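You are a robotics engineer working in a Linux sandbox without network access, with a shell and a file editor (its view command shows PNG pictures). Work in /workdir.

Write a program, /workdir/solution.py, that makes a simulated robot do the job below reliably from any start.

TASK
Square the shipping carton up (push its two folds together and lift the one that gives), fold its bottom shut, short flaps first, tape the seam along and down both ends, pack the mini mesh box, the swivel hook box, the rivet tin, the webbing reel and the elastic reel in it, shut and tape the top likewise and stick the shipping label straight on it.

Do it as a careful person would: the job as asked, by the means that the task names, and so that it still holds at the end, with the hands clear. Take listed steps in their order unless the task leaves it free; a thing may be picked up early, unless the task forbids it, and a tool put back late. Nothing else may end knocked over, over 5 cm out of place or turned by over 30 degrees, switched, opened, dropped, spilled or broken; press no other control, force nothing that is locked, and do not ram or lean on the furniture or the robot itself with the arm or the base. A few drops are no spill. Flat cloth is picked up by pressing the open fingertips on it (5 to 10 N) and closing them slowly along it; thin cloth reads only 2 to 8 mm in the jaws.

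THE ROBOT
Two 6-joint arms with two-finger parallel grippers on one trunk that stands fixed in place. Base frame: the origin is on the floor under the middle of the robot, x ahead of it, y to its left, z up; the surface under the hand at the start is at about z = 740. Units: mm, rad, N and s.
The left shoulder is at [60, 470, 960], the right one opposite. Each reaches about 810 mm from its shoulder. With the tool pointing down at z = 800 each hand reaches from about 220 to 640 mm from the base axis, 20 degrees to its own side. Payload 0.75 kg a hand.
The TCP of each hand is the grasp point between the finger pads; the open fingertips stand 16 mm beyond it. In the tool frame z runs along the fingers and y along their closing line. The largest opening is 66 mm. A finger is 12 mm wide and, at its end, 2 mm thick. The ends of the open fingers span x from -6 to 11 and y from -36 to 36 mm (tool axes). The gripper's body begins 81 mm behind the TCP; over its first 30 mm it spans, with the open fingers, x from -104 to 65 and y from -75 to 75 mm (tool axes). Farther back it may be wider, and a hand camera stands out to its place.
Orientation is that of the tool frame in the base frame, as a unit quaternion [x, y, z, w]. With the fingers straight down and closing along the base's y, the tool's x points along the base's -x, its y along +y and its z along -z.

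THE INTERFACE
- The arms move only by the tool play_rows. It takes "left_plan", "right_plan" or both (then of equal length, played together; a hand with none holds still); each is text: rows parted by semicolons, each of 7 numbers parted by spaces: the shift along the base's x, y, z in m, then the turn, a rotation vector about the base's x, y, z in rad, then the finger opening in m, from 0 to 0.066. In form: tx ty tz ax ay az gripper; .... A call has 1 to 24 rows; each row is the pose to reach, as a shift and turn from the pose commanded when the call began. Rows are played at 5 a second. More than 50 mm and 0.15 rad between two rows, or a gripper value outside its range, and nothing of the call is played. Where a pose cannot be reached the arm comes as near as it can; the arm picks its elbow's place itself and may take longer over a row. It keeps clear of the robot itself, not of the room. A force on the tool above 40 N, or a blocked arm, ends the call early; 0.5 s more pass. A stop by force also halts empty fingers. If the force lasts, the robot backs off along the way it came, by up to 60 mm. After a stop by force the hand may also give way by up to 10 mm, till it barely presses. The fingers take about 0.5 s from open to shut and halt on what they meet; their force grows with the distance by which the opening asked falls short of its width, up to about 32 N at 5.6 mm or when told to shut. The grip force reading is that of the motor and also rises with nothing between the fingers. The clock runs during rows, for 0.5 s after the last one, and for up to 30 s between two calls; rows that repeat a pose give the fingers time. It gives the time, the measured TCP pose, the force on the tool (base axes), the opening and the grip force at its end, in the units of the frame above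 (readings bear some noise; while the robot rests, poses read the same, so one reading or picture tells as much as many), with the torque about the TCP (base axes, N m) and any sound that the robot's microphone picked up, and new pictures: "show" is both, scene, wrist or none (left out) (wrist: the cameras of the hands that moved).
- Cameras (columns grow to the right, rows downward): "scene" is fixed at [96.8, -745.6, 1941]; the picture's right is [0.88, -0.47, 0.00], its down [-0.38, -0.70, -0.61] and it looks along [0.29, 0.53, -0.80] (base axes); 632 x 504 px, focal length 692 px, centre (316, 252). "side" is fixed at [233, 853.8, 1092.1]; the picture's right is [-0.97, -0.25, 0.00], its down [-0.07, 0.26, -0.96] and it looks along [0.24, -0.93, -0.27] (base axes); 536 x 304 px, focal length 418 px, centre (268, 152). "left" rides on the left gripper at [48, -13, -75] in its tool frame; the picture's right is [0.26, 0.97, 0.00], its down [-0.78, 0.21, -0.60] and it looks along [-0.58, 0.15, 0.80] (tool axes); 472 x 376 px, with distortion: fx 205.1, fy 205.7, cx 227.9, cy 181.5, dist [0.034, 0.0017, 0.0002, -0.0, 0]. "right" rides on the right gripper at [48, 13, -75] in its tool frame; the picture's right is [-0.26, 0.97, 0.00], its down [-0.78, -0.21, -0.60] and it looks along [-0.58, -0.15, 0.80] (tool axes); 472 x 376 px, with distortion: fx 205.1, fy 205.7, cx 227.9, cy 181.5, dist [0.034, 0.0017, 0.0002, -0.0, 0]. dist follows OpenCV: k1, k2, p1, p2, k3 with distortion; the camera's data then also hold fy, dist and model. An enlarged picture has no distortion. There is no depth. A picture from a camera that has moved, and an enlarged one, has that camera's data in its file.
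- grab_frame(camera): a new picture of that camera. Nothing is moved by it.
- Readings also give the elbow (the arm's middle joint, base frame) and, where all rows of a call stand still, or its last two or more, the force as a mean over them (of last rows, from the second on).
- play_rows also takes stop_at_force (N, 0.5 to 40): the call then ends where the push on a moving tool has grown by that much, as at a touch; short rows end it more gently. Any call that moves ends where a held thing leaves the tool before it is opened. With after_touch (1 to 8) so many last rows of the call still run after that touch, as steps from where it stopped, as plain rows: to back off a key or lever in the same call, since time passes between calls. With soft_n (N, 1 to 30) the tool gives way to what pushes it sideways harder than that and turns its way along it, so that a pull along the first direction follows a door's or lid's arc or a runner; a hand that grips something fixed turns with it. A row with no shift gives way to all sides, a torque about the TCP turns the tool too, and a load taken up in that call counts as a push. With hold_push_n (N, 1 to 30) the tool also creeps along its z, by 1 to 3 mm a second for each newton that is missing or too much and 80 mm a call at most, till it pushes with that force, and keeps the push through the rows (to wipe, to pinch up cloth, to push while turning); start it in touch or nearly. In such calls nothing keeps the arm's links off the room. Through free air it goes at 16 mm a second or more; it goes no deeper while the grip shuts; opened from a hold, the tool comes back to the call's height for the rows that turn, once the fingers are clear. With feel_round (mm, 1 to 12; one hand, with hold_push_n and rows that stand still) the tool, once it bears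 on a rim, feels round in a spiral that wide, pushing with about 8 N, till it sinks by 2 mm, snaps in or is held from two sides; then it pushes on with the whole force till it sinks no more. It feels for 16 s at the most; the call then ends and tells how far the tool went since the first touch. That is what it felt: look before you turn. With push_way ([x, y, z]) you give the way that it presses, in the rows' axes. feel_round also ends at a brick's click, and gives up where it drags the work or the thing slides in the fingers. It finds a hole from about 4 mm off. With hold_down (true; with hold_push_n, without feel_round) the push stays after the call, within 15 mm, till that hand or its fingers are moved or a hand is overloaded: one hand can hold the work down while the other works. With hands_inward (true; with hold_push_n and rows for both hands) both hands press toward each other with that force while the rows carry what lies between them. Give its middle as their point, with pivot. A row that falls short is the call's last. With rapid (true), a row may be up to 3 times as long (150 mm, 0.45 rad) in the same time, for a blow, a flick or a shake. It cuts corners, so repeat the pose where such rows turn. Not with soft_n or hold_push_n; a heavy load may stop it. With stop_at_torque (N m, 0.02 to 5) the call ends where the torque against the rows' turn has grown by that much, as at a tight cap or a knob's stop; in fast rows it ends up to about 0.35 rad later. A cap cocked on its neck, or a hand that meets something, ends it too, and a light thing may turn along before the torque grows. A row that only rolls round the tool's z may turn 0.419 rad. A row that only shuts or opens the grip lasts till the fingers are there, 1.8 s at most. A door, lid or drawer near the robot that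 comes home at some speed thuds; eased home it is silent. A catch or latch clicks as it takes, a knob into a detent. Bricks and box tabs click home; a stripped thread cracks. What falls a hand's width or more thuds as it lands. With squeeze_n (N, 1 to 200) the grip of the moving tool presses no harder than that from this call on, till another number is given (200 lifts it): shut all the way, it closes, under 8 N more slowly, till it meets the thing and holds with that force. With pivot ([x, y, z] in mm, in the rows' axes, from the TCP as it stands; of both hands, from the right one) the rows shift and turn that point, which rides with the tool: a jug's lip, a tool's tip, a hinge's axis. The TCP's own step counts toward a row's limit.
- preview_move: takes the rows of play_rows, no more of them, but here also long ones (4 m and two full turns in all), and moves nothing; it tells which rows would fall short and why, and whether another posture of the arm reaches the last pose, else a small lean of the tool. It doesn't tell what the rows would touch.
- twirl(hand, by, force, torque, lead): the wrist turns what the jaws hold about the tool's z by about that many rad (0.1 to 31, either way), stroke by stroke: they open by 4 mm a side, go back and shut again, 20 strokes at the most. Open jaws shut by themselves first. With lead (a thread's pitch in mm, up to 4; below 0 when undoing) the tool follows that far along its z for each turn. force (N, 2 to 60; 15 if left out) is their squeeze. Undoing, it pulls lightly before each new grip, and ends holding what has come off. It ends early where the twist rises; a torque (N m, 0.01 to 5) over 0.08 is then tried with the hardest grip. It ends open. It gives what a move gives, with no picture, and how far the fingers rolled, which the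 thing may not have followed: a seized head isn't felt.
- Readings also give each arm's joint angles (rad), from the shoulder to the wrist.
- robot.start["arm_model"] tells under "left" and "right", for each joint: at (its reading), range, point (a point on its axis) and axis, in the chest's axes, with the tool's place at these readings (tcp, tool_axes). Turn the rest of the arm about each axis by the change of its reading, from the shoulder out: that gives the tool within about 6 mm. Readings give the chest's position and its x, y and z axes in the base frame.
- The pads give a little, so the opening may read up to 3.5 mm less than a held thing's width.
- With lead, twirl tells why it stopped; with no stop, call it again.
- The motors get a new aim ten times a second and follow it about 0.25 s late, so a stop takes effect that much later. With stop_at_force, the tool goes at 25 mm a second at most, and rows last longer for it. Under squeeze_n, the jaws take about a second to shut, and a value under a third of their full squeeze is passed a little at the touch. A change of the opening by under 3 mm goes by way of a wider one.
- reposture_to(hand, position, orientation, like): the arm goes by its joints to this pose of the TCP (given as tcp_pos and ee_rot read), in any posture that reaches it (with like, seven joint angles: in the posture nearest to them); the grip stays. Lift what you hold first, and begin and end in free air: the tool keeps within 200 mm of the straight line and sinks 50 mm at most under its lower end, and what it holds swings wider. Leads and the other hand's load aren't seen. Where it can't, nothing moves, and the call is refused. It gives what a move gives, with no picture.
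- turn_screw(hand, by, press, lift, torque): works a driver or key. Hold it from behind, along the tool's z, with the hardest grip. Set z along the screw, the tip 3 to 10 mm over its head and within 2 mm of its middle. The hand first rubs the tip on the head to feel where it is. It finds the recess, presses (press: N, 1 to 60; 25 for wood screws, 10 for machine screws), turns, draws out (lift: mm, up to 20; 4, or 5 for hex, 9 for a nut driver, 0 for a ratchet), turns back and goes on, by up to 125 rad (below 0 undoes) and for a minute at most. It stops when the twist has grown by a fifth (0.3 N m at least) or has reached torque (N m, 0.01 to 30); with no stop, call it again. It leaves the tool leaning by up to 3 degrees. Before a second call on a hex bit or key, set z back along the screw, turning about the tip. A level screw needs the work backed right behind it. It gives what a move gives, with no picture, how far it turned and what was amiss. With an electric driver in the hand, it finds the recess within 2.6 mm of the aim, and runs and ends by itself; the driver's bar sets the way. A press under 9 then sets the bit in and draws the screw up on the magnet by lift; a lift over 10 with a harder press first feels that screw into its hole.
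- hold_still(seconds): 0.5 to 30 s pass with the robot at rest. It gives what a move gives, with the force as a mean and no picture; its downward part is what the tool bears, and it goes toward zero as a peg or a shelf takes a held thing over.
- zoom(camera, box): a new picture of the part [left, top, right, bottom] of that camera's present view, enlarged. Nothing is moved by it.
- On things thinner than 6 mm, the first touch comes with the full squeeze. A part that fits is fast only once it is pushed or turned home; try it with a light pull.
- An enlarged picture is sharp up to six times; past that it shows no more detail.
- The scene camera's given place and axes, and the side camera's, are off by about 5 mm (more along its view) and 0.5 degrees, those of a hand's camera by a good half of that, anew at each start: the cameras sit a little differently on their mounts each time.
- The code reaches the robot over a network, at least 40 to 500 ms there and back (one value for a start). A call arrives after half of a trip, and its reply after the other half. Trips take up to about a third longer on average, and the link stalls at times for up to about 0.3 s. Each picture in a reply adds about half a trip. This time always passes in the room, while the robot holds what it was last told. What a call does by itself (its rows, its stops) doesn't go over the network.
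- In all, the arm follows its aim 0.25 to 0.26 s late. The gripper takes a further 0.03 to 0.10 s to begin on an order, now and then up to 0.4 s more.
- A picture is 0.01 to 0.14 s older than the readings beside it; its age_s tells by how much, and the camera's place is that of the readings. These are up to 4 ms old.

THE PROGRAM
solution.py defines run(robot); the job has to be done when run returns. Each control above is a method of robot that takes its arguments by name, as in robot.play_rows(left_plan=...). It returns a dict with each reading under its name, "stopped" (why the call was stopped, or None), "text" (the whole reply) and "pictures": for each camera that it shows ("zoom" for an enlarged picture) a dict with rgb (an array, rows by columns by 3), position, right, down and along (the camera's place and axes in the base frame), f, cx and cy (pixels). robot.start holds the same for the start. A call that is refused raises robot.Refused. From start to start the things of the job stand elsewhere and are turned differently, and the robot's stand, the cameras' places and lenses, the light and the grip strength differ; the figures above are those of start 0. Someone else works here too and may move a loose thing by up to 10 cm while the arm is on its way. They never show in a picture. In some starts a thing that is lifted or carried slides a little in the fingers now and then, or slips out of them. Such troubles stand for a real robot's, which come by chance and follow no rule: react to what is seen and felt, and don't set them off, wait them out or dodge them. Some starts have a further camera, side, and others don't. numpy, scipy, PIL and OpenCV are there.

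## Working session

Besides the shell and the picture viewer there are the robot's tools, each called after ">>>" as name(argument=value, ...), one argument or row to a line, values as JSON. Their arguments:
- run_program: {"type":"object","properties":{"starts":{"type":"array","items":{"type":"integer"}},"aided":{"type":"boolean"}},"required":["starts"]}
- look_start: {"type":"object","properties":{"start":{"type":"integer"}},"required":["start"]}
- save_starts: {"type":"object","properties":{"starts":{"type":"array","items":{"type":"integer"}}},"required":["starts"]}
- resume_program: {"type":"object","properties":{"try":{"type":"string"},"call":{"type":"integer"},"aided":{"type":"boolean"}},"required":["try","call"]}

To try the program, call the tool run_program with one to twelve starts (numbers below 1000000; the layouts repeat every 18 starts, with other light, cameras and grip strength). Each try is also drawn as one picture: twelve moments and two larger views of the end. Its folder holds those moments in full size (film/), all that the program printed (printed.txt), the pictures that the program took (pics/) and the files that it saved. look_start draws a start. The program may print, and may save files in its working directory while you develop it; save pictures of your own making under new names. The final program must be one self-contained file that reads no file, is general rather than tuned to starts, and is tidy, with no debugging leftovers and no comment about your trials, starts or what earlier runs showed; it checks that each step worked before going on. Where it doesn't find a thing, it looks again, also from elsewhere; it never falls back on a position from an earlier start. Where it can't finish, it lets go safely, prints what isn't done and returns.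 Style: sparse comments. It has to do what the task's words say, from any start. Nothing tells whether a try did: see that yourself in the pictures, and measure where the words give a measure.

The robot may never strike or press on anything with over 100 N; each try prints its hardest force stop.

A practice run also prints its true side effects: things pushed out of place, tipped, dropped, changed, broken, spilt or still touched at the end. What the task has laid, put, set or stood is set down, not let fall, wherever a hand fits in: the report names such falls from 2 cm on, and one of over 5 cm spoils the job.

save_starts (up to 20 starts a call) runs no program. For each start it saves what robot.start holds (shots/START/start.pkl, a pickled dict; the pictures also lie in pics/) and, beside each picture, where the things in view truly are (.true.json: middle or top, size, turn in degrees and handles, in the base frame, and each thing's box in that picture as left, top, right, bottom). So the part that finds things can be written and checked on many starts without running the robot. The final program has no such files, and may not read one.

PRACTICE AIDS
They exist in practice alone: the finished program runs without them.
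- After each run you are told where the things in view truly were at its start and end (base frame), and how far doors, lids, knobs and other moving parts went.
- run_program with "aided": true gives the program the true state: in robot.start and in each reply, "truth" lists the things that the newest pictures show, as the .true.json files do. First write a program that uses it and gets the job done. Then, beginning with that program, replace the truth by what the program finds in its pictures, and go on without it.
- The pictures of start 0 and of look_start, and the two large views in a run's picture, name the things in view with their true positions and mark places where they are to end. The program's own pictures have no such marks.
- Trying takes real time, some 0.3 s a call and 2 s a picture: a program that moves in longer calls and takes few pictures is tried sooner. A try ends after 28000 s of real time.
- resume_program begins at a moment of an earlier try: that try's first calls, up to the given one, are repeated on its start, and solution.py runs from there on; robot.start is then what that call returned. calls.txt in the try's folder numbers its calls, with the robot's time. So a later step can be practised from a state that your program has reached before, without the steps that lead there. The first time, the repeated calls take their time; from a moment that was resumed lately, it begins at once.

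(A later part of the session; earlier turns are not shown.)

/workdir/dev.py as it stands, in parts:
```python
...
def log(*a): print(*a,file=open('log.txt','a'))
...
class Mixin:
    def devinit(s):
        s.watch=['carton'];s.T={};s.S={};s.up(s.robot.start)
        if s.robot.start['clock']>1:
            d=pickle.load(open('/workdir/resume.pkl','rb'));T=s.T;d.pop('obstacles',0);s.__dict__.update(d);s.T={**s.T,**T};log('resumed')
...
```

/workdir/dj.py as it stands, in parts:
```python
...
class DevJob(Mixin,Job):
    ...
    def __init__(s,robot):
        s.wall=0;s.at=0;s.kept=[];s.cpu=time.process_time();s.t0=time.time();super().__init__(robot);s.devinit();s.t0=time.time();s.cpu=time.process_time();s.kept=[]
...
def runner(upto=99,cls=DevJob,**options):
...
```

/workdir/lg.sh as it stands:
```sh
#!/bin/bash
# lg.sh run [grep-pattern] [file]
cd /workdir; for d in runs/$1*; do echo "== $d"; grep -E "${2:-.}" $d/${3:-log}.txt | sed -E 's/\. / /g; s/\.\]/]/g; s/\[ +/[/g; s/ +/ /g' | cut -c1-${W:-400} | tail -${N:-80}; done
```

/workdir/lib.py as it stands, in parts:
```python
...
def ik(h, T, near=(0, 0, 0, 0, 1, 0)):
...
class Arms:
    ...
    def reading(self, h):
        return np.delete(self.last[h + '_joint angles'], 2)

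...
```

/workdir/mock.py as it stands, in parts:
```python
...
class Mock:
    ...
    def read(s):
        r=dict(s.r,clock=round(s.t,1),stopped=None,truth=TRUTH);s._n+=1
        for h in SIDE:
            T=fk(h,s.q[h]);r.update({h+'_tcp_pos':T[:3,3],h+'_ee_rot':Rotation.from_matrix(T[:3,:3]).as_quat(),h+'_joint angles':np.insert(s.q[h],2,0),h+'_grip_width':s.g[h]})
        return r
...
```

>>> run_program(
  starts=[0,3,9,12,16],
  aided=true,
)

```text
start 0: the program ran to its end; ended at 278 s after 164 calls; force stops 0; side effects: picking tray was pushed out of place; picture: runs/079_start0/film.png
truly, at the start (base frame, mm): shipping carton middle [445.0, -60.0, 742.0], turned -84.0 degrees; mini mesh box middle [599.0, 242.0, 762.0], turned -106.0 degrees; shipping carton inside top [400.0, -65.0, 828.0], turned -84.0 degrees; swivel hook box middle [529.0, 308.0, 757.0], turned -106.0 degrees; rivet tin middle [502.0, 210.0, 756.0], turned -106.0 degrees; webbing reel middle [447.0, 337.0, 759.0], turned -106.0 degrees; elastic reel middle [420.0, 240.0, 765.0], turned -106.0 degrees; shipping label middle [636.0, -415.0, 815.0], turned -95.0 degrees; shipping carton left bottom flap middle [351.0, -35.0, 749.0], turned to 0.0 degrees (shut 90.0, open 0.0); shipping carton front bottom flap middle [351.0, -70.0, 742.0], turned to 0.0 degrees (shut 90.0, open 0.0); shipping carton left wall middle [441.0, -25.0, 749.0], turned to 2.0 degrees (shut 90.0, open 0.0); picking tray middle [512.0, 266.0, 746.0], turned -106.0 degrees; shipping carton back bottom flap middle [370.0, -239.0, 752.0], turned to 0.0 degrees (shut 90.0, open 0.0); shipping carton back wall middle [463.0, -229.0, 752.0], turned to 178.0 degrees (shut 90.0, open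 0.0); shipping carton left top flap middle [530.0, -15.0, 749.0], turned to 0.0 degrees (shut 90.0, open 0.0); shipping carton right bottom flap middle [378.0, -274.0, 745.0], turned to -0.0 degrees (shut 90.0, open 0.0)
truly, at the end (base frame, mm): shipping carton middle [310.0, -60.0, 876.0], turned -39.0 degrees; mini mesh box middle [582.0, 361.0, 762.0], turned -106.0 degrees; shipping carton inside top [364.0, 8.0, 921.0], turned -39.0 degrees; swivel hook box middle [512.0, 427.0, 757.0], turned -106.0 degrees; rivet tin middle [484.0, 329.0, 756.0], turned -106.0 degrees; webbing reel middle [430.0, 456.0, 759.0], turned -106.0 degrees; elastic reel middle [402.0, 360.0, 765.0], turned -106.0 degrees; shipping label middle [636.0, -415.0, 815.0], turned -95.0 degrees; shipping carton left bottom flap middle [267.0, 87.0, 966.0], turned to 0.0 degrees (shut 90.0, open 0.0); shipping carton front bottom flap middle [310.0, -60.0, 970.0], turned to 0.1 degrees (shut 90.0, open 0.0); shipping carton back bottom flap middle [413.0, 80.0, 970.0], turned to 0.0 degrees (shut 90.0, open 0.0); shipping carton right bottom flap middle [456.0, -67.0, 966.0], turned to -0.0 degrees (shut 90.0, open 0.0); shipping carton left wall middle [267.0, 87.0, 876.0], turned to 92.7 degrees (shut 90.0, open 0.0); shipping carton back wall middle [413.0, 80.0, 876.0], turned to 87.3 degrees (shut 90.0, open 0.0); shipping carton right wall middle [456.0, -67.0, 876.0], turned to 92.7 degrees (shut 90.0, open 0.0); shipping carton left top flap middle [267.0, 87.0, 787.0], turned to 0.0 degrees (shut 90.0, open 0.0)
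truly, parts that move: shipping carton left bottom flap turns from 90 (shut) to 0 (open) degrees: 0 at the start, 0 to 0 on the way, 0 at the end; shipping carton front bottom flap turns from 90 (shut) to 0 (open) degrees: 0 at the start, 0 to 0.1 on the way, 0.1 at the end; shipping carton left wall turns from 90 (shut) to 0 (open) degrees: 2 at the start, 2 to 135 on the way, 92.7 at the end; shipping carton back bottom flap turns from 90 (shut) to 0 (open) degrees: 0 at the start, 0 to 0 on the way, 0 at the end; shipping carton back wall turns from 90 (shut) to 0 (open) degrees: 178 at the start, 45 to 178 on the way, 87.3 at the end; shipping carton left top flap turns from 90 (shut) to 0 (open) degrees: 0 at the start, 0 to 0 on the way, 0 at the end; shipping carton right bottom flap turns from 90 (shut) to 0 (open) degrees: -0 at the start, -0 to -0 on the way, -0 at the end; shipping carton front top flap turns from 90 (shut) to 0 (open) degrees: 0 at the start, 0 to 0.5 on the way, 0.5 at the end

start 3: the program ran to its end; ended at 249 s after 150 calls; force stops 0; side effects: picking tray was pushed out of place; picture: runs/079_start3/film.png
truly, at the start (base frame, mm): shipping carton middle [484.0, -4.0, 742.0], turned -120.0 degrees; mini mesh box middle [550.0, 313.0, 762.0], turned 96.0 degrees; shipping carton inside top [445.0, 18.0, 828.0], turned -120.0 degrees; swivel hook box middle [639.0, 277.0, 757.0], turned 96.0 degrees; rivet tin middle [629.0, 379.0, 756.0], turned 96.0 degrees; webbing reel middle [726.0, 281.0, 759.0], turned 96.0 degrees; elastic reel middle [716.0, 381.0, 765.0], turned 96.0 degrees; shipping label middle [697.0, -387.0, 815.0], turned -78.0 degrees; shipping carton back bottom flap middle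 [319.0, -106.0, 752.0], turned to 0.0 degrees (shut 90.0, open 0.0); shipping carton back wall middle [400.0, -152.0, 752.0], turned to 178.0 degrees (shut 90.0, open 0.0); shipping carton right bottom flap middle [305.0, -138.0, 745.0], turned to -0.0 degrees (shut 90.0, open 0.0); shipping carton right wall middle [383.0, -183.0, 745.0], turned to 2.0 degrees (shut 90.0, open 0.0); shipping carton front bottom flap middle [402.0, 42.0, 742.0], turned to 0.0 degrees (shut 90.0, open 0.0); shipping carton left bottom flap middle [423.0, 71.0, 749.0], turned to 0.0 degrees (shut 90.0, open 0.0); shipping carton back top flap middle [482.0, -198.0, 752.0], turned to 0.0 degrees (shut 90.0, open 0.0); shipping carton left wall middle [501.0, 26.0, 749.0], turned to 2.0 degrees (shut 90.0, open 0.0)
truly, at the end (base frame, mm): shipping carton middle [306.0, -68.0, 876.0], turned -40.0 degrees; mini mesh box middle [396.0, 371.0, 762.0], turned 97.0 degrees; shipping carton inside top [362.0, -2.0, 921.0], turned -40.0 degrees; swivel hook box middle [486.0, 337.0, 757.0], turned 97.0 degrees; rivet tin middle [473.0, 438.0, 756.0], turned 97.0 degrees; webbing reel middle [573.0, 343.0, 759.0], turned 97.0 degrees; elastic reel middle [560.0, 442.0, 765.0], turned 97.0 degrees; shipping label middle [697.0, -387.0, 815.0], turned -78.0 degrees; shipping carton left bottom flap middle [264.0, 80.0, 966.0], turned to 0.0 degrees (shut 90.0, open 0.0); shipping carton front bottom flap middle [306.0, -68.0, 970.0], turned to 0.1 degrees (shut 90.0, open 0.0); shipping carton back bottom flap middle [408.0, 72.0, 970.0], turned to 0.0 degrees (shut 90.0, open 0.0); shipping carton right bottom flap middle [451.0, -76.0, 966.0], turned to -0.0 degrees (shut 90.0, open 0.0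); shipping carton left wall middle [264.0, 80.0, 876.0], turned to 94.0 degrees (shut 90.0, open 0.0); shipping carton back wall middle [408.0, 72.0, 876.0], turned to 86.0 degrees (shut 90.0, open 0.0); shipping carton right wall middle [451.0, -76.0, 876.0], turned to 94.0 degrees (shut 90.0, open 0.0); shipping carton left top flap middle [264.0, 80.0, 787.0], turned to 0.0 degrees (shut 90.0, open 0.0)
truly, parts that move: shipping carton back bottom flap turns from 90 (shut) to 0 (open) degrees: 0 at the start, 0 to 0 on the way, 0 at the end; shipping carton back wall turns from 90 (shut) to 0 (open) degrees: 178 at the start, 45 to 178 on the way, 86 at the end; shipping carton right bottom flap turns from 90 (shut) to 0 (open) degrees: -0 at the start, -0 to -0 on the way, -0 at the end; shipping carton right wall turns from 90 (shut) to 0 (open) degrees: 2 at the start, 2 to 135 on the way, 94 at the end; shipping carton front bottom flap turns from 90 (shut) to 0 (open) degrees: 0 at the start, 0 to 0.1 on the way, 0.1 at the end; shipping carton left bottom flap turns from 90 (shut) to 0 (open) degrees: 0 at the start, 0 to 0 on the way, 0 at the end; shipping carton back top flap turns from 90 (shut) to 0 (open) degrees: 0 at the start, 0 to 0 on the way, 0 at the end; shipping carton left wall turns from 90 (shut) to 0 (open) degrees: 2 at the start, 2 to 135 on the way, 94 at the end

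start 9: the program ran to its end; ended at 287 s after 168 calls; force stops 0; side effects: picking tray was pushed out of place; picture: runs/079_start9/film.png
truly, at the start (base frame, mm): shipping carton middle [473.0, 58.0, 742.0], turned -86.0 degrees; mini mesh box middle [523.0, 319.0, 762.0], turned -92.0 degrees; shipping carton inside top [428.0, 55.0, 828.0], turned -86.0 degrees; swivel hook box middle [440.0, 368.0, 757.0], turned -92.0 degrees; rivet tin middle [436.0, 266.0, 756.0], turned -92.0 degrees; webbing reel middle [354.0, 376.0, 759.0], turned -92.0 degrees; elastic reel middle [349.0, 276.0, 765.0], turned -92.0 degrees; shipping label middle [671.0, -377.0, 815.0], turned -62.0 degrees; shipping carton back bottom flap middle [391.0, -118.0, 752.0], turned to 0.0 degrees (shut 90.0, open 0.0); shipping carton front bottom flap middle [379.0, 52.0, 742.0], turned to 0.0 degrees (shut 90.0, open 0.0); shipping carton back wall middle [484.0, -111.0, 752.0], turned to 178.0 degrees (shut 90.0, open 0.0); shipping carton left bottom flap middle [380.0, 87.0, 749.0], turned to 0.0 degrees (shut 90.0, open 0.0); picking tray middle [433.0, 323.0, 746.0], turned -92.0 degrees; shipping carton left wall middle [470.0, 93.0, 749.0], turned to 2.0 degrees (shut 90.0, open 0.0); shipping carton back top flap middle [578.0, -105.0, 752.0], turned to 0.0 degrees (shut 90.0, open 0.0); blue tape gun middle [434.0, -308.0, 769.0], turned 16.0 degrees
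truly, at the end (base frame, mm): shipping carton middle [314.0, -63.0, 876.0], turned -38.0 degrees; mini mesh box middle [521.0, 409.0, 762.0], turned -92.0 degrees; shipping carton inside top [367.0, 5.0, 921.0], turned -38.0 degrees; swivel hook box middle [438.0, 458.0, 757.0], turned -92.0 degrees; rivet tin middle [434.0, 357.0, 756.0], turned -92.0 degrees; webbing reel middle [351.0, 466.0, 759.0], turned -92.0 degrees; elastic reel middle [347.0, 367.0, 765.0], turned -92.0 degrees; shipping label middle [671.0, -377.0, 815.0], turned -62.0 degrees; shipping carton left bottom flap middle [268.0, 83.0, 966.0], turned to 0.0 degrees (shut 90.0, open 0.0); shipping carton front bottom flap middle [314.0, -63.0, 970.0], turned to 0.1 degrees (shut 90.0, open 0.0); shipping carton back bottom flap middle [415.0, 79.0, 970.0], turned to 0.0 degrees (shut 90.0, open 0.0); shipping carton right bottom flap middle [460.0, -67.0, 966.0], turned to 0.0 degrees (shut 90.0, open 0.0); shipping carton left wall middle [268.0, 83.0, 876.0], turned to 92.7 degrees (shut 90.0, open 0.0); shipping carton back wall middle [415.0, 79.0, 876.0], turned to 87.3 degrees (shut 90.0, open 0.0); shipping carton right wall middle [460.0, -67.0, 876.0], turned to 92.7 degrees (shut 90.0, open 0.0); shipping carton left top flap middle [268.0, 83.0, 787.0], turned to 0.0 degrees (shut 90.0, open 0.0)
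truly, parts that move: shipping carton back bottom flap turns from 90 (shut) to 0 (open) degrees: 0 at the start, 0 to 0 on the way, 0 at the end; shipping carton front bottom flap turns from 90 (shut) to 0 (open) degrees: 0 at the start, 0 to 0.1 on the way, 0.1 at the end; shipping carton back wall turns from 90 (shut) to 0 (open) degrees: 178 at the start, 45 to 178 on the way, 87.3 at the end; shipping carton left bottom flap turns from 90 (shut) to 0 (open) degrees: 0 at the start, 0 to 0 on the way, 0 at the end; shipping carton left wall turns from 90 (shut) to 0 (open) degrees: 2 at the start, 2 to 135 on the way, 92.7 at the end; shipping carton back top flap turns from 90 (shut) to 0 (open) degrees: 0 at the start, 0 to 0 on the way, 0 at the end; shipping carton left top flap turns from 90 (shut) to 0 (open) degrees: 0 at the start, 0 to 0 on the way, 0 at the end; shipping carton front top flap turns from 90 (shut) to 0 (open) degrees: 0 at the start, 0 to 0.1 on the way, 0.1 at the end

start 12: the program ran to its end; ended at 224 s after 154 calls; force stops 0; side effects: picking tray was pushed out of place; picture: runs/079_start12/film.png
truly, at the start (base frame, mm): shipping carton middle [395.0, 143.0, 742.0], turned -76.0 degrees; mini mesh box middle [673.0, 500.0, 762.0], turned 6.0 degrees; shipping carton inside top [352.0, 132.0, 828.0], turned -76.0 degrees; swivel hook box middle [637.0, 411.0, 757.0], turned 6.0 degrees; rivet tin middle [739.0, 421.0, 756.0], turned 6.0 degrees; webbing reel middle [641.0, 324.0, 759.0], turned 6.0 degrees; elastic reel middle [740.0, 334.0, 765.0], turned 6.0 degrees; shipping label middle [640.0, -303.0, 815.0], turned -93.0 degrees; shipping carton back bottom flap middle [346.0, -45.0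, 752.0], turned to 0.0 degrees (shut 90.0, open 0.0); shipping carton back wall middle [437.0, -22.0, 752.0], turned to 178.0 degrees (shut 90.0, open 0.0); shipping carton front bottom flap middle [304.0, 120.0, 742.0], turned to 0.0 degrees (shut 90.0, open 0.0); shipping carton back top flap middle [528.0, 1.0, 752.0], turned to 0.0 degrees (shut 90.0, open 0.0); shipping carton left bottom flap middle [299.0, 155.0, 749.0], turned to 0.0 degrees (shut 90.0, open 0.0); shipping carton left wall middle [386.0, 177.0, 749.0], turned to 2.0 degrees (shut 90.0, open 0.0); shipping carton front top flap middle [486.0, 166.0, 742.0], turned to 0.0 degrees (shut 90.0, open 0.0); blue tape gun middle [410.0, -294.0, 769.0], turned 0.0 degrees
truly, at the end (base frame, mm): shipping carton middle [311.0, -59.0, 876.0], turned -40.0 degrees; mini mesh box middle [511.0, 535.0, 762.0], turned 9.0 degrees; shipping carton inside top [366.0, 8.0, 921.0], turned -40.0 degrees; swivel hook box middle [479.0, 445.0, 757.0], turned 9.0 degrees; rivet tin middle [580.0, 460.0, 756.0], turned 9.0 degrees; webbing reel middle [487.0, 358.0, 759.0], turned 9.0 degrees; elastic reel middle [586.0, 374.0, 765.0], turned 9.0 degrees; shipping label middle [640.0, -303.0, 815.0], turned -93.0 degrees; shipping carton left bottom flap middle [267.0, 89.0, 966.0], turned to 0.0 degrees (shut 90.0, open 0.0); shipping carton front bottom flap middle [311.0, -59.0, 970.0], turned to 0.1 degrees (shut 90.0, open 0.0); shipping carton back bottom flap middle [411.0, 82.0, 970.0], turned to 0.0 degrees (shut 90.0, open 0.0); shipping carton right bottom flap middle [455.0, -66.0, 966.0], turned to 0.0 degrees (shut 90.0, open 0.0); shipping carton left wall middle [267.0, 89.0, 876.0], turned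 to 94.2 degrees (shut 90.0, open 0.0); shipping carton back wall middle [411.0, 82.0, 876.0], turned to 85.8 degrees (shut 90.0, open 0.0); shipping carton right wall middle [455.0, -66.0, 876.0], turned to 94.2 degrees (shut 90.0, open 0.0); shipping carton left top flap middle [267.0, 89.0, 787.0], turned to 0.0 degrees (shut 90.0, open 0.0)
truly, parts that move: shipping carton back bottom flap turns from 90 (shut) to 0 (open) degrees: 0 at the start, 0 to 0 on the way, 0 at the end; shipping carton back wall turns from 90 (shut) to 0 (open) degrees: 178 at the start, 45 to 178 on the way, 85.8 at the end; shipping carton front bottom flap turns from 90 (shut) to 0 (open) degrees: 0 at the start, 0 to 0.1 on the way, 0.1 at the end; shipping carton back top flap turns from 90 (shut) to 0 (open) degrees: 0 at the start, 0 to 0 on the way, 0 at the end; shipping carton left bottom flap turns from 90 (shut) to 0 (open) degrees: 0 at the start, 0 to 0 on the way, 0 at the end; shipping carton left wall turns from 90 (shut) to 0 (open) degrees: 2 at the start, 2 to 135 on the way, 94.2 at the end; shipping carton front top flap turns from 90 (shut) to 0 (open) degrees: 0 at the start, 0 to 0.1 on the way, 0.1 at the end; shipping carton left top flap turns from 90 (shut) to 0 (open) degrees: 0 at the start, 0 to 0 on the way, 0 at the end

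start 16: the program ran to its end; ended at 287 s after 166 calls; force stops 0; side effects: picking tray was pushed out of place; picture: runs/079_start16/film.png
truly, at the start (base frame, mm): shipping carton middle [477.0, -42.0, 742.0], turned -83.0 degrees; mini mesh box middle [524.0, 330.0, 762.0], turned -2.0 degrees; shipping carton inside top [433.0, -47.0, 828.0], turned -83.0 degrees; swivel hook box middle [476.0, 246.0, 757.0], turned -2.0 degrees; rivet tin middle [578.0, 243.0, 756.0], turned -2.0 degrees; webbing reel middle [468.0, 160.0, 759.0], turned -2.0 degrees; elastic reel middle [568.0, 156.0, 765.0], turned -2.0 degrees; shipping label middle [709.0, -440.0, 815.0], turned -115.0 degrees; picking tray middle [521.0, 240.0, 746.0], turned -2.0 degrees; shipping carton front bottom flap middle [384.0, -53.0, 742.0], turned to 0.0 degrees (shut 90.0, open 0.0); shipping carton left bottom flap middle [384.0, -18.0, 749.0], turned to 0.0 degrees (shut 90.0, open 0.0); shipping carton back bottom flap middle [405.0, -222.0, 752.0], turned to 0.0 degrees (shut 90.0, open 0.0); shipping carton right bottom flap middle [413.0, -256.0, 745.0], turned to -0.0 degrees (shut 90.0, open 0.0); shipping carton left wall middle [473.0, -7.0, 749.0], turned to 2.0 degrees (shut 90.0, open 0.0); shipping carton back wall middle [498.0, -211.0, 752.0], turned to 178.0 degrees (shut 90.0, open 0.0); shipping carton right wall middle [502.0, -246.0, 745.0], turned to 2.0 degrees (shut 90.0, open 0.0)
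truly, at the end (base frame, mm): shipping carton middle [307.0, -64.0, 876.0], turned -40.0 degrees; mini mesh box middle [516.0, 472.0, 762.0], turned -3.0 degrees; shipping carton inside top [363.0, 2.0, 921.0], turned -40.0 degrees; swivel hook box middle [467.0, 389.0, 757.0], turned -3.0 degrees; rivet tin middle [568.0, 384.0, 756.0], turned -3.0 degrees; webbing reel middle [457.0, 303.0, 759.0], turned -3.0 degrees; elastic reel middle [557.0, 298.0, 765.0], turned -3.0 degrees; shipping label middle [709.0, -440.0, 815.0], turned -115.0 degrees; shipping carton left bottom flap middle [264.0, 86.0, 966.0], turned to 0.0 degrees (shut 90.0, open 0.0); shipping carton front bottom flap middle [307.0, -64.0, 970.0], turned to 0.1 degrees (shut 90.0, open 0.0); shipping carton back bottom flap middle [406.0, 78.0, 970.0], turned to 0.0 degrees (shut 90.0, open 0.0); shipping carton right bottom flap middle [450.0, -72.0, 966.0], turned to 0.0 degrees (shut 90.0, open 0.0); shipping carton left wall middle [264.0, 86.0, 876.0], turned to 95.3 degrees (shut 90.0, open 0.0); shipping carton back wall middle [406.0, 78.0, 876.0], turned to 84.7 degrees (shut 90.0, open 0.0); shipping carton right wall middle [450.0, -71.0, 876.0], turned to 95.3 degrees (shut 90.0, open 0.0); shipping carton left top flap middle [264.0, 86.0, 787.0], turned to 0.0 degrees (shut 90.0, open 0.0)
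truly, parts that move: shipping carton front bottom flap turns from 90 (shut) to 0 (open) degrees: 0 at the start, 0 to 0.1 on the way, 0.1 at the end; shipping carton left bottom flap turns from 90 (shut) to 0 (open) degrees: 0 at the start, 0 to 0 on the way, 0 at the end; shipping carton back bottom flap turns from 90 (shut) to 0 (open) degrees: 0 at the start, 0 to 0 on the way, 0 at the end; shipping carton right bottom flap turns from 90 (shut) to 0 (open) degrees: -0 at the start, -0 to -0 on the way, 0 at the end; shipping carton left wall turns from 90 (shut) to 0 (open) degrees: 2 at the start, 2 to 135 on the way, 95.3 at the end; shipping carton back wall turns from 90 (shut) to 0 (open) degrees: 178 at the start, 45 to 178 on the way, 84.7 at the end; shipping carton right wall turns from 90 (shut) to 0 (open) degrees: 2 at the start, 2 to 135 on the way, 95.3 at the end; shipping carton left top flap turns from 90 (shut) to 0 (open) degrees: 0 at the start, 0 to 0 on the way, 0 at the end
```

```bash
cd /workdir; ./lg.sh 079_start0; ./lg.sh 079_start16;  ./lg.sh '079_start[39]' '!!|MARK|STOP|OFF|tube|find carton'; ./lg.sh '079_start12' '!!|MARK|STOP|OFF|tube|find carton'
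```

```text
== runs/079_start0
 discover:924 find kit left 0.94 at[512 266] err[0 6 0] -0.4
!! discover:925 locate kit left 0.89 at[512 266] err[-0.9 -9.9 0 ] -0.3
!! discover:925 locate kit left 0.97 at[512 266] err[-4.5 -9.1 0 ] -1.0
!! discover:925 locate kit left 0.95 at[512 266] err[-4.7 -9.2 0 ] -0.9
 discover:924 find gun right 0.96 at[558 -507] err[2.1 0.3 0 ] -1.7
 discover:925 locate gun right 0.96 at[558 -507] err[1.2 -3.9 0 ] -1.3
 discover:925 locate gun right 0.95 at[558 -507] err[0.3 -2.6 0 ] -1.1
 discover:925 locate gun right 0.88 at[558 -507] err[0.4 -2.7 0 ] -1.0
 discover:924 find label right 0.93 at[636 -415] err[-2.1 -2.6 0 ] -0.1
 discover:925 locate label right 0.93 at[636 -415] err[-2.9 -2.2 0 ] 0.1
!! discover:924 find flat carton left 0.96 at[445 -60] err[-11.2 -12.5 0 ] -0.9
!! discover:925 locate flat carton left 0.96 at[445 -60] err[-10.7 -11.4 0 ] -0.7
 discover:925 locate flat carton right 0.96 at[445 -60] err[-2.5 -5.4 0 ] 0.2
 discover:925 locate flat carton right 0.96 at[445 -60] err[-2.3 -5.1 0 ] 0.2
 survey:986 locate flat carton scene 0.80 at[445 -60] err[-2 -4.5 0 ] 0.2
 survey:986 locate flat carton side 0.95 at[445 -60] err[-2.1 -4.3 0 ] 0.2
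MARK 1 t 87.2 real 73 cpu 6 C[445 -60 742] y-84 t0 W=2 
 approach:937 find kit left 0.93 at[512 266] err[-2 -1.9 0 ] 0.1
 seek:916 find kit left 0.94 at[495 386] err[-2.4 -1.4 0 ] 0.0
 approach:937 find flat carton left+right 0.96 at[445 -60] err[-2.7 -4.1 0 ] 0.4
 drag_carton:1056 find flat carton left+right 0.97 at[400 57] err[-2.2 -4.4 0 ] -0.3
 approach:937 find flat carton left+right 0.96 at[400 57] err[-2.4 -3.1 0 ] -0.3
 drag_carton:1056 find flat carton left+right 0.95 at[393 73] err[-1.8 -3.7 0 ] -0.3
MARK 2 t 154.6 real 140 cpu 11 C[393 73 742] y-89 t0 W=2 
!! approach:937 find flat carton left+right 0.90 at[393 73] err[-2 -7.4 0 ] -0.3
 seek:916 find tube right 0.90 at[401 7] err[0.3 -2.7 0 ] -0.5 v[94] true[93]
MARK 3 t 223.7 real 216 cpu 12 C[401 7 742] y-91 t0 W=93 
OFF 242.9 [7, 2] False
 see_carton:1166 find carton left+right 0.97 at[362 10] err[-2.3 -2.1 0 ] 0.0 v[-3 -0 2 -2 -2 -1] true[-3 0 0 -0 0 0]
MARK 4 t 278.1 real 263 cpu 14 C[310 -60 876] y-39 t90 W=93 
== runs/079_start16
 discover:924 find kit left 0.97 at[521 240] err[-1.8 -3.8 0 ] -2.0
 discover:925 locate kit left 0.94 at[521 240] err[0.4 -5.7 0 ] -0.8
 discover:925 locate kit left 0.90 at[521 240] err[-0.8 -6.6 0 ] -0.7
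 discover:925 locate kit left 0.97 at[521 240] err[-0.9 -6.6 0 ] -0.7
 discover:924 find gun right 0.92 at[605 -470] err[-5 -3.8 0 ] -2.9
!! discover:925 locate gun right 0.96 at[605 -470] err[8.4 -6.9 0 ] -1.9
!! discover:925 locate gun right 0.94 at[605 -470] err[7.9 -4.2 0 ] -1.6
!! discover:925 locate gun right 0.96 at[605 -470] err[8.2 -3.6 0 ] -1.4
 discover:924 find label right 0.92 at[709 -440] err[5 -3.3 0 ] -0.7
 discover:925 locate label right 0.93 at[709 -440] err[3.9 -2.5 0 ] -0.6
!! discover:924 find flat carton left 0.96 at[477 -42] err[-4.1 -9.2 0 ] -0.8
!! discover:925 locate flat carton left 0.96 at[477 -42] err[-3.8 -8 0 ] -0.6
 discover:925 locate flat carton right 0.94 at[477 -42] err[2.8 -3.5 0 ] 0.1
 discover:925 locate flat carton right 0.95 at[477 -42] err[3.1 -3.3 0 ] 0.1
 survey:986 locate flat carton scene 0.96 at[477 -42] err[2.5 -2.9 0 ] 0.2
 survey:986 locate flat carton side 0.97 at[477 -42] err[2.2 -3.4 0 ] 0.2
MARK 1 t 87.2 real 81 cpu 6 C[477 -42 742] y-83 t0 W=2 
 approach:937 find kit left 0.94 at[521 240] err[1.4 -1.8 0 ] 0.1
 seek:916 find kit left 0.90 at[511 382] err[1.9 -1.2 0 ] 0.3
 approach:937 find flat carton left+right 0.96 at[477 -42] err[2.2 -3.4 0 ] 0.3
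 drag_carton:1056 find flat carton left+right 0.97 at[403 64] err[2.2 -4.5 0 ] 0.2
 approach:937 find flat carton left+right 0.92 at[403 64] err[2.3 -4.2 0 ] 0.1
 drag_carton:1056 find flat carton left+right 0.93 at[392 75] err[3 -4 0] 0.3
MARK 2 t 154.7 real 152 cpu 11 C[392 75 742] y-90 t0 W=2 
 approach:937 find flat carton left+right 0.88 at[392 75] err[2.3 -6.5 0 ] 0.3
OFF 176.3 [7, 3] False
 seek:916 find tube right 0.84 at[398 1] err[0.7 0.4 0 ] -0.2 v[93] true[94]
MARK 3 t 224.3 real 231 cpu 13 C[398 1 742] y-89 t0 W=94 
OFF 226.9 [74] False
OFF 231.2 [70] False
 see_carton:1166 find carton left+right 0.96 at[357 7] err[0.9 -1 0 ] 0.1 v[-6 0 1 -1 -1 -1] true[-5 0 0 0 0 0]
MARK 4 t 287.3 real 285 cpu 14 C[307 -64 876] y-40 t90 W=95 
== runs/079_start3
!! discover:925 locate kit left 0.94 at[640 322] err[1.9 7.9 0 ] 0.0
!! discover:925 locate kit left 0.98 at[640 322] err[1.5 7.8 0 ] 0.1
!! discover:925 locate gun right 0.96 at[579 -433] err[2.1 10.2 0 ] 1.8
!! discover:925 locate gun right 0.94 at[579 -433] err[3.5 10.1 0 ] 1.1
!! discover:925 locate gun right 0.88 at[579 -433] err[3.7 8.6 0 ] 0.6
!! discover:924 find label right 0.93 at[697 -387] err[0.7 8.6 0 ] 1.4
!! discover:925 locate label right 0.93 at[697 -387] err[-0.2 8.8 0 ] 1.4
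!! discover:924 find flat carton left 0.95 at[484 -4] err[5.8 4.9 0 ] 0.6
!! discover:925 locate flat carton left 0.92 at[484 -4] err[5.6 4.6 0 ] 0.6
MARK 1 t 81.6 real 72 cpu 6 C[484 -4 742] y-120 t0 W=2 
MARK 2 t 131.7 real 126 cpu 9 C[394 74 742] y-91 t0 W=2 
OFF 150.6 [3, 7] False
OFF 164.9 [2, 7] False
 seek:916 find tube right 0.90 at[396 0] err[-0.4 2.9 0 ] -1.0 v[94] true[93]
MARK 3 t 195.8 real 201 cpu 11 C[396 0 742] y-90 t0 W=93 
OFF 221.7 [4, 7] False
OFF 223.7 [4, 7] False
OFF 233.0 [59] False
 see_carton:1166 find carton left+right 0.94 at[357 2] err[1.7 3 0 ] 0.5 v[-4 -0 -1 -1 -1 -2] true[-4 0 0 -0 0 0]
MARK 4 t 248.8 real 252 cpu 13 C[306 -68 876] y-40 t90 W=94 
== runs/079_start9
!! discover:924 find gun right 0.91 at[584 -318] err[-4.3 5.8 0 ] 3.2
!! discover:925 locate gun right 0.94 at[584 -318] err[1.6 12.5 0 ] 2.2
!! discover:925 locate gun right 0.94 at[584 -318] err[1.3 12 0 ] 1.0
!! discover:925 locate gun right 0.94 at[584 -318] err[1.8 11.2 0 ] 0.9
!! discover:924 find label right 0.93 at[671 -377] err[-0.1 9.9 0 ] 0.9
!! discover:925 locate label right 0.93 at[671 -377] err[-1.2 9.9 0 ] 0.9
MARK 1 t 88.7 real 79 cpu 6 C[473 58 742] y-86 t0 W=2 
OFF 135.2 [3, 7] False
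MARK 2 t 158.0 real 145 cpu 11 C[393 122 742] y-89 t0 W=2 
OFF 182.6 [3, 8] False
OFF 185.3 [2, 8] False
OFF 188.2 [3, 7] False
OFF 199.0 [1, 8] False
OFF 205.9 [7] False
 seek:916 find tube right 0.89 at[397 4] err[0.8 0.3 0 ] -1.2 v[94] true[94]
MARK 3 t 231.6 real 230 cpu 13 C[397 4 742] y-90 t0 W=94 
OFF 252.5 [4, 7] False
OFF 260.7 [3, 8] False
OFF 263.0 [1, 7] False
 see_carton:1166 find carton left+right 0.94 at[364 8] err[-1.1 -0.9 0 ] 0.1 v[-3 -0 -0 -0 -1 0] true[-3 0 0 0 0 0]
MARK 4 t 287.3 real 280 cpu 14 C[314 -63 876] y-38 t90 W=93 
== runs/079_start12
!! discover:924 find kit left 0.97 at[682 410] err[-1.9 10.6 0 ] 1.5
!! discover:925 locate kit left 0.96 at[682 410] err[2.1 -8.7 0 ] -0.7
!! discover:925 locate kit left 0.96 at[682 410] err[-0.4 -10.3 0 ] -1.0
!! discover:925 locate kit left 0.98 at[682 410] err[-0.3 -10 0 ] -1.0
!! discover:924 find label right 0.93 at[640 -303] err[-7.4 -3.7 0 ] -0.4
!! discover:925 locate label right 0.93 at[640 -303] err[-8.4 -4.1 0 ] -0.5
!! discover:924 find flat carton left 0.89 at[395 143] err[-5 -7.4 0 ] -0.7
!! discover:925 locate flat carton left 0.83 at[395 143] err[-4.6 -6.8 0 ] -0.7
MARK 1 t 73.5 real 70 cpu 6 C[395 143 742] y-76 t0 W=2 
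!! approach:937 find kit left 0.94 at[682 410] err[0.8 -8 0 ] -0.6
MARK 2 t 121.0 real 122 cpu 11 C[396 128 742] y-89 t0 W=2 
 seek:916 find tube right 0.88 at[401 4] err[-3.9 5.5 0 ] 1.4 v[90] true[93]
MARK 3 t 177.4 real 191 cpu 12 C[401 4 742] y-88 t0 W=93 
!! see_carton:1166 find carton left+right 0.93 at[362 11] err[-6.4 -4.2 0 ] -0.1 v[-5 -0 -0 -1 1 -1] true[-4 0 0 0 0 0] CHEAT
MARK 4 t 223.6 real 239 cpu 14 C[311 -59 876] y-40 t90 W=94 
```

```bash
cd /workdir; ./lg.sh 079_start16 'open_up|stand' trace | cut -c1-220; ls runs/079_start16; grep -n "22[4-9]\.\|23[0-9]\." runs/079_start16/calls.txt | cut -c1-200
```

```text
== runs/079_start16
162.8 open_up:1076 l p[393 204 791] e[-1 0 -0] r0 F[0 -1 3] g0 | r p[395 -236 791] e[-1 0 -0] r0 F[1 -0 3] g0 | C[392 75 742] y-90 t0 W=2 
164.7 open_up:1077 l p[393 203 754] e[-1 -0 -0] r0 F[0 0 1] g0 | r p[395 -237 755] e[-1 -1 1] r0 F[1 0 2] g0 | C[392 75 742] y-90 t0 W=2 
166.7 open_up:1077 l p[392 203 742] e[-1 0 7] r1 F[-12 10 25] g0 | r p[395 -238 742] e[-2 -1 7] r0 F[-14 -10 29] g0 | C[392 75 742] y-90 t0 W=2 
168.6 open_up:1093 l p[391 203 742] e[-2 -1 0] r0 F[-0 1 4] g0 | r p[393 -239 746] e[-3 -3 -2] r0 F[3 1 -4] g0 | C[392 75 742] y-90 t0 W=2 
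170.1 open_up:1094 r p[394 -237 747] e[-2 -1 -1] r1 F[2 0 -4] g0 | C[392 75 742] y-90 t0 W=2 
171.6 open_up:1094 r p[396 -237 748] e[0 -0 -0] r0 F[1 -1 -4] g0 | C[392 75 742] y-90 t0 W=2 
173.8 open_up:1095 r p[397 -213 747] e[1 -3 -2] r0 F[-5 -4 2] g0 | C[393 81 742] y-90 t0 W=2 
176.3 open_up:1096 l p[394 204 743] e[1 1 2] r0 F[1 16 -1] g0 | r p[395 -213 746] e[-1 3 -2] r1 F[5 -14 -5] g0 | C[393 82 742] y-90 t0 W=2 
178.7 open_up:1097 l p[394 203 744] e[1 -1 2] r0 F[2 9 -2] g0 | r p[399 -209 783] e[3 3 -0] r1 F[-0 -10 -4] g0 | C[394 80 742] y-90 t0 W=14 
181.7 open_up:1098 l p[393 202 743] e[-1 -1 1] r0 F[1 9 8] g0 | r p[399 -163 864] e[3 3 3] r1 F[1 -6 2] g0 | C[393 78 743] y-89 t1 W=47 
186.0 open_up:1105 l p[387 94 743] e[2 -0 1] r1 F[-1 11 12] g0 | r p[386 -268 866] e[1 7 5] r1 F[6 -5 3] g0 | C[385 -29 743] y-90 t1 W=48 
189.8 open_up:1106 l p[385 90 745] e[-0 -3 1] r1 F[2 3 6] g0 | r p[384 -150 912] e[-1 9 3] r1 F[-2 -4 5] g0 | C[383 -33 745] y-90 t2 W=94 
191.8 open_up:1111 l p[384 94 744] e[-1 0 -2] r0 F[6 -3 -4] g0 | r p[384 -140 912] e[-1 8 2] r1 F[-2 -2 14] g0 | C[382 -32 742] y-90 t0 W=96 
194.5 open_up:1112 l p[387 263 893] e[2 -1 1] r0 F[-0 0 -4] g0 | C[382 -32 742] y-90 t0 W=96 
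198.8 open_up:1113 r p[401 -17 855] e[15 -4 18] r2 F[-9 -15 26] g0 | C[399 -3 742] y-88 t0 W=135 
213.9 open_up:1116 r p[388 -173 947] e[3 1 -1] r0 F[5 4 -0] g0 | C[398 1 742] y-89 t0 W=94 
215.6 open_up:1118 r p[386 -235 991] e[1 -0 3] r0 F[6 2 1] g0 | C[398 1 742] y-89 t0 W=94 
244.5 stand:1146 l p[387 152 850] e[-3 0 2] r1 F[-2 2 4] g66 | r p[400 -134 862] e[-1 2 3] r1 F[0 -0 2] g0 | C[398 1 742] y-89 t0 W=94 
246.0 stand:1147 l p[391 152 847] e[1 -0 -1] r0 F[-4 2 3] g66 | r p[399 -137 855] e[-2 -1 -4] r1 F[-6 -2 2] g0 | C[398 1 742] y-89 t0 W=94 
247.4 stand:1147 r p[400 -136 858] e[-0 0 -1] r0 F[0 1 -4] g0 | C[398 1 742] y-89 t0 W=94 
249.2 stand:1148 l p[396 136 847] e[0 1 -1] r0 F[-3 2 4] g66 | r p[399 -120 850] e[-1 1 0] r0 F[-4 -1 2] g0 | C[398 1 742] y-89 t0 W=94 
252.0 stand:1149 l p[402 132 849] e[5 1 1] r1 F[1 7 2] g66 | r p[405 -116 850] e[5 1 2] r1 F[-0 -7 3] g0 | C[404 9 742] y-89 t0 W=90 
259.9 stand:1150 l p[277 79 888] e[-3 -10 -2] r2 F[-8 10 2] g66 | r p[489 -61 879] e[4 -6 -10] r2 F[-0 -9 0] g0 | C[317 -79 880] y-36 t88 W=91 
262.0 stand:1151 l p[279 83 878] e[-1 -5 6] r1 F[-9 5 6] g66 | r p[490 -58 875] e[4 -3 3] r1 F[7 -9 3] g0 | C[318 -76 877] y-37 t90 W=92 
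263.8 stand:1152 l p[268 104 885] e[6 3 -2] r1 F[2 -5 -4] g66 | r p[471 -55 888] e[-22 20 1] r3 F[10 4 -2] g0 | C[307 -64 876] y-40 t90 W=95 
265.8 stand:1153 l p[229 124 962] e[-1 1 -1] r0 F[0 -0 -3] g66 | r p[516 -113 963] e[8 -2 0] r1 F[2 0 -3] g0 | C[307 -64 876] y-40 t90 W=95 
calls.txt
film
film.png
log.txt
mark_1.pkl
mark_2.pkl
mark_3.pkl
mark_4.pkl
pics
printed.txt
solution.py
trace.txt
views_1.pkl
views_2.pkl
views_3.pkl
views_4.pkl
132:132 224.3 s hold_still
133:133 226.9 s play_rows
134:134 230.2 s play_rows
135:135 231.2 s play_rows
136:136 234.6 s play_rows
137:137 238.1 s play_rows
```

```bash
cd /workdir; cat > rs.sh <<'E'
#!/bin/bash
# rs.sh rundir tag : copies the mark and prints the call number
cd /workdir; d=runs/$1; cp $d/mark_$2.pkl resume.pkl; t=$(grep "MARK $2 " $d/log.txt | awk '{print $4}'); grep " $t s hold_still" $d/calls.txt
E
chmod +x rs.sh; ./rs.sh 079_start16 3; cat > solution.py <<'E'
import sys
sys.path.insert(0,'/workdir')
from dj import *
class J(DevJob):
    def play(s,rows,grips,**k):
        q={h:s.reading(h) for h in grips};t=s.last['clock']
        for h in grips:
            p=q[h];o=[]
            for r in rows: p=ik(h,r[h],p);o.append(p)
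            log(h,len(rows),'from',q[h].round(2).tolist());[log('    ',x.round(2).tolist()) for x in o[:40]]
        ok=super().play(rows,grips,**k)
        log(t,s.last['clock'],[s.reading(h).round(2).tolist() for h in grips],s.last['text'][:300].replace('\n',' '))
        if s.last['clock']>236: raise Exception
        return ok
run=runner(cls=J,CHEAT=('tube','carton'))
E
```

```text
132 224.3 s hold_still
```

>>> resume_program(
  try="079_start16",
  call=132,
  aided=true,
)

```text
start 16: the program crashed; ended at 224 s after 0 calls; force stops 0; side effects: picking tray was pushed out of place; picture: runs/080_start16/film.png
truly, at the start (base frame, mm): shipping carton middle [477.0, -42.0, 742.0], turned -83.0 degrees; mini mesh box middle [524.0, 330.0, 762.0], turned -2.0 degrees; shipping carton inside top [433.0, -47.0, 828.0], turned -83.0 degrees; swivel hook box middle [476.0, 246.0, 757.0], turned -2.0 degrees; rivet tin middle [578.0, 243.0, 756.0], turned -2.0 degrees; webbing reel middle [468.0, 160.0, 759.0], turned -2.0 degrees; elastic reel middle [568.0, 156.0, 765.0], turned -2.0 degrees; shipping label middle [709.0, -440.0, 815.0], turned -115.0 degrees; picking tray middle [521.0, 240.0, 746.0], turned -2.0 degrees; shipping carton front bottom flap middle [384.0, -53.0, 742.0], turned to 0.0 degrees (shut 90.0, open 0.0); shipping carton left bottom flap middle [384.0, -18.0, 749.0], turned to 0.0 degrees (shut 90.0, open 0.0); shipping carton back bottom flap middle [405.0, -222.0, 752.0], turned to 0.0 degrees (shut 90.0, open 0.0); shipping carton right bottom flap middle [413.0, -256.0, 745.0], turned to -0.0 degrees (shut 90.0, open 0.0); shipping carton left wall middle [473.0, -7.0, 749.0], turned to 2.0 degrees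 (shut 90.0, open 0.0); shipping carton back wall middle [498.0, -211.0, 752.0], turned to 178.0 degrees (shut 90.0, open 0.0); shipping carton right wall middle [502.0, -246.0, 745.0], turned to 2.0 degrees (shut 90.0, open 0.0)
truly, at the end (base frame, mm): shipping carton middle [398.0, 1.0, 742.0], turned -89.0 degrees; mini mesh box middle [516.0, 472.0, 762.0], turned -3.0 degrees; shipping carton inside top [353.0, 0.0, 828.0], turned -89.0 degrees; swivel hook box middle [467.0, 389.0, 757.0], turned -3.0 degrees; rivet tin middle [568.0, 384.0, 756.0], turned -3.0 degrees; webbing reel middle [457.0, 303.0, 759.0], turned -3.0 degrees; elastic reel middle [557.0, 298.0, 765.0], turned -3.0 degrees; shipping label middle [709.0, -440.0, 815.0], turned -115.0 degrees; shipping carton left wall middle [395.0, 128.0, 828.0], turned to 93.5 degrees (shut 90.0, open 0.0); shipping carton left bottom flap middle [305.0, 126.0, 828.0], turned to 0.0 degrees (shut 90.0, open 0.0); shipping carton left top flap middle [485.0, 130.0, 828.0], turned to 0.0 degrees (shut 90.0, open 0.0); shipping carton back bottom flap middle [304.0, 9.0, 915.0], turned to 0.0 degrees (shut 90.0, open 0.0); picking tray middle [511.0, 382.0, 746.0], turned -3.0 degrees; shipping carton back wall middle [397.0, 11.0, 915.0], turned to 86.5 degrees (shut 90.0, open 0.0); shipping carton right bottom flap middle [310.0, -118.0, 828.0], turned to 0.0 degrees (shut 90.0, open 0.0); shipping carton back top flap middle [491.0, 13.0, 915.0], turned to 0.0 degrees (shut 90.0, open 0.0)
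truly, parts that move: shipping carton front bottom flap turns from 90 (shut) to 0 (open) degrees: 0 at the start, 0 to 0.1 on the way, 0.1 at the end; shipping carton left bottom flap turns from 90 (shut) to 0 (open) degrees: 0 at the start, 0 to 0 on the way, 0 at the end; shipping carton back bottom flap turns from 90 (shut) to 0 (open) degrees: 0 at the start, 0 to 0 on the way, 0 at the end; shipping carton right bottom flap turns from 90 (shut) to 0 (open) degrees: -0 at the start, -0 to -0 on the way, 0 at the end; shipping carton left wall turns from 90 (shut) to 0 (open) degrees: 2 at the start, 2 to 135 on the way, 93.5 at the end; shipping carton back wall turns from 90 (shut) to 0 (open) degrees: 178 at the start, 45 to 178 on the way, 86.5 at the end; shipping carton right wall turns from 90 (shut) to 0 (open) degrees: 2 at the start, 2 to 135 on the way, 93.5 at the end; shipping carton left top flap turns from 90 (shut) to 0 (open) degrees: 0 at the start, 0 to 0 on the way, 0 at the end
Traceback (most recent call last):
  File "/workdir/dj.py", line 84, in run
    s=cls(robot);steps=s.steps()
  File "/workdir/dj.py", line 31, in __init__
    s.wall=0;s.at=0;s.kept=[];s.cpu=time.process_time();s.t0=time.time();super().__init__(robot);s.devinit();s.t0=time.time();s.cpu=time.process_time();s.kept=[]
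                                                                         ~~~~~~~~~~~~~~~~^^^^^^^
  File "/workdir/lib.py", line 716, in __init__
    super().__init__(robot)
    ~~~~~~~~~~~~~~~~^^^^^^^
  File "/workdir/lib.py", line 284, in __init__
    self.mount = {h: inv(fk(h, self.reading(h))) @ camera_pose(robot.start['pictures'][h]) for h in SIDE}
                                                               ~~~~~~~~~~~~~~~~~~~~~~~^^^
KeyError: 'left'
```

```bash
cd /workdir; N=120 W=330 ./lg.sh 080
```

```text
== runs/080_start16grep: runs/080_start16/log.txt: No such file or directory
```

```bash
cd /workdir; python3 - <<'E'
p='dj.py';s=open(p).read()
s=s.replace("super().__init__(robot);s.devinit();","s.robot=robot;s.last=robot.start;robot.start['clock']>1 or super().__init__(robot);s.devinit();")
open(p,'w').write(s)
E
```

```text
(no output)
```

>>> resume_program(
  try="079_start16",
  call=132,
  aided=true,
)

```text
start 16: the program ran to its end; ended at 224 s after 0 calls; force stops 0; side effects: picking tray was pushed out of place; picture: runs/081_start16/film.png
truly, at the start (base frame, mm): shipping carton middle [477.0, -42.0, 742.0], turned -83.0 degrees; mini mesh box middle [524.0, 330.0, 762.0], turned -2.0 degrees; shipping carton inside top [433.0, -47.0, 828.0], turned -83.0 degrees; swivel hook box middle [476.0, 246.0, 757.0], turned -2.0 degrees; rivet tin middle [578.0, 243.0, 756.0], turned -2.0 degrees; webbing reel middle [468.0, 160.0, 759.0], turned -2.0 degrees; elastic reel middle [568.0, 156.0, 765.0], turned -2.0 degrees; shipping label middle [709.0, -440.0, 815.0], turned -115.0 degrees; picking tray middle [521.0, 240.0, 746.0], turned -2.0 degrees; shipping carton front bottom flap middle [384.0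, -53.0, 742.0], turned to 0.0 degrees (shut 90.0, open 0.0); shipping carton left bottom flap middle [384.0, -18.0, 749.0], turned to 0.0 degrees (shut 90.0, open 0.0); shipping carton back bottom flap middle [405.0, -222.0, 752.0], turned to 0.0 degrees (shut 90.0, open 0.0); shipping carton right bottom flap middle [413.0, -256.0, 745.0], turned to -0.0 degrees (shut 90.0, open 0.0); shipping carton left wall middle [473.0, -7.0, 749.0], turned to 2.0 degrees (shut 90.0, open 0.0); shipping carton back wall middle [498.0, -211.0, 752.0], turned to 178.0 degrees (shut 90.0, open 0.0); shipping carton right wall middle [502.0, -246.0, 745.0], turned to 2.0 degrees (shut 90.0, open 0.0)
truly, at the end (base frame, mm): shipping carton middle [398.0, 1.0, 742.0], turned -89.0 degrees; mini mesh box middle [516.0, 472.0, 762.0], turned -3.0 degrees; shipping carton inside top [353.0, 0.0, 828.0], turned -89.0 degrees; swivel hook box middle [467.0, 389.0, 757.0], turned -3.0 degrees; rivet tin middle [568.0, 384.0, 756.0], turned -3.0 degrees; webbing reel middle [457.0, 303.0, 759.0], turned -3.0 degrees; elastic reel middle [557.0, 298.0, 765.0], turned -3.0 degrees; shipping label middle [709.0, -440.0, 815.0], turned -115.0 degrees; shipping carton left wall middle [395.0, 128.0, 828.0], turned to 93.5 degrees (shut 90.0, open 0.0); shipping carton left bottom flap middle [305.0, 126.0, 828.0], turned to 0.0 degrees (shut 90.0, open 0.0); shipping carton left top flap middle [485.0, 130.0, 828.0], turned to 0.0 degrees (shut 90.0, open 0.0); shipping carton back bottom flap middle [304.0, 9.0, 915.0], turned to 0.0 degrees (shut 90.0, open 0.0); picking tray middle [511.0, 382.0, 746.0], turned -3.0 degrees; shipping carton back wall middle [397.0, 11.0, 915.0], turned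 to 86.5 degrees (shut 90.0, open 0.0); shipping carton right bottom flap middle [310.0, -118.0, 828.0], turned to 0.0 degrees (shut 90.0, open 0.0); shipping carton back top flap middle [491.0, 13.0, 915.0], turned to 0.0 degrees (shut 90.0, open 0.0)
truly, parts that move: shipping carton front bottom flap turns from 90 (shut) to 0 (open) degrees: 0 at the start, 0 to 0 on the way, 0 at the end; shipping carton left bottom flap turns from 90 (shut) to 0 (open) degrees: 0 at the start, 0 to 0 on the way, 0 at the end; shipping carton back bottom flap turns from 90 (shut) to 0 (open) degrees: 0 at the start, 0 to 0 on the way, 0 at the end; shipping carton right bottom flap turns from 90 (shut) to 0 (open) degrees: -0 at the start, -0 to -0 on the way, 0 at the end; shipping carton left wall turns from 90 (shut) to 0 (open) degrees: 2 at the start, 2 to 93.5 on the way, 93.5 at the end; shipping carton back wall turns from 90 (shut) to 0 (open) degrees: 178 at the start, 86.5 to 178 on the way, 86.5 at the end; shipping carton right wall turns from 90 (shut) to 0 (open) degrees: 2 at the start, 2 to 2 on the way, 2 at the end; shipping carton left top flap turns from 90 (shut) to 0 (open) degrees: 0 at the start, 0 to 0 on the way, 0 at the end
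```

```bash
cd /workdir; N=120 W=330 ./lg.sh 081
```

```text
== runs/081_start16
resumed
lib.py", line 1145, in stand / lib.py", line 444, in swing / lib.py", line 422, in route / lib.py", line 410, in room / AttributeError: 'J' object has no attribute 'obstacles' / 
```

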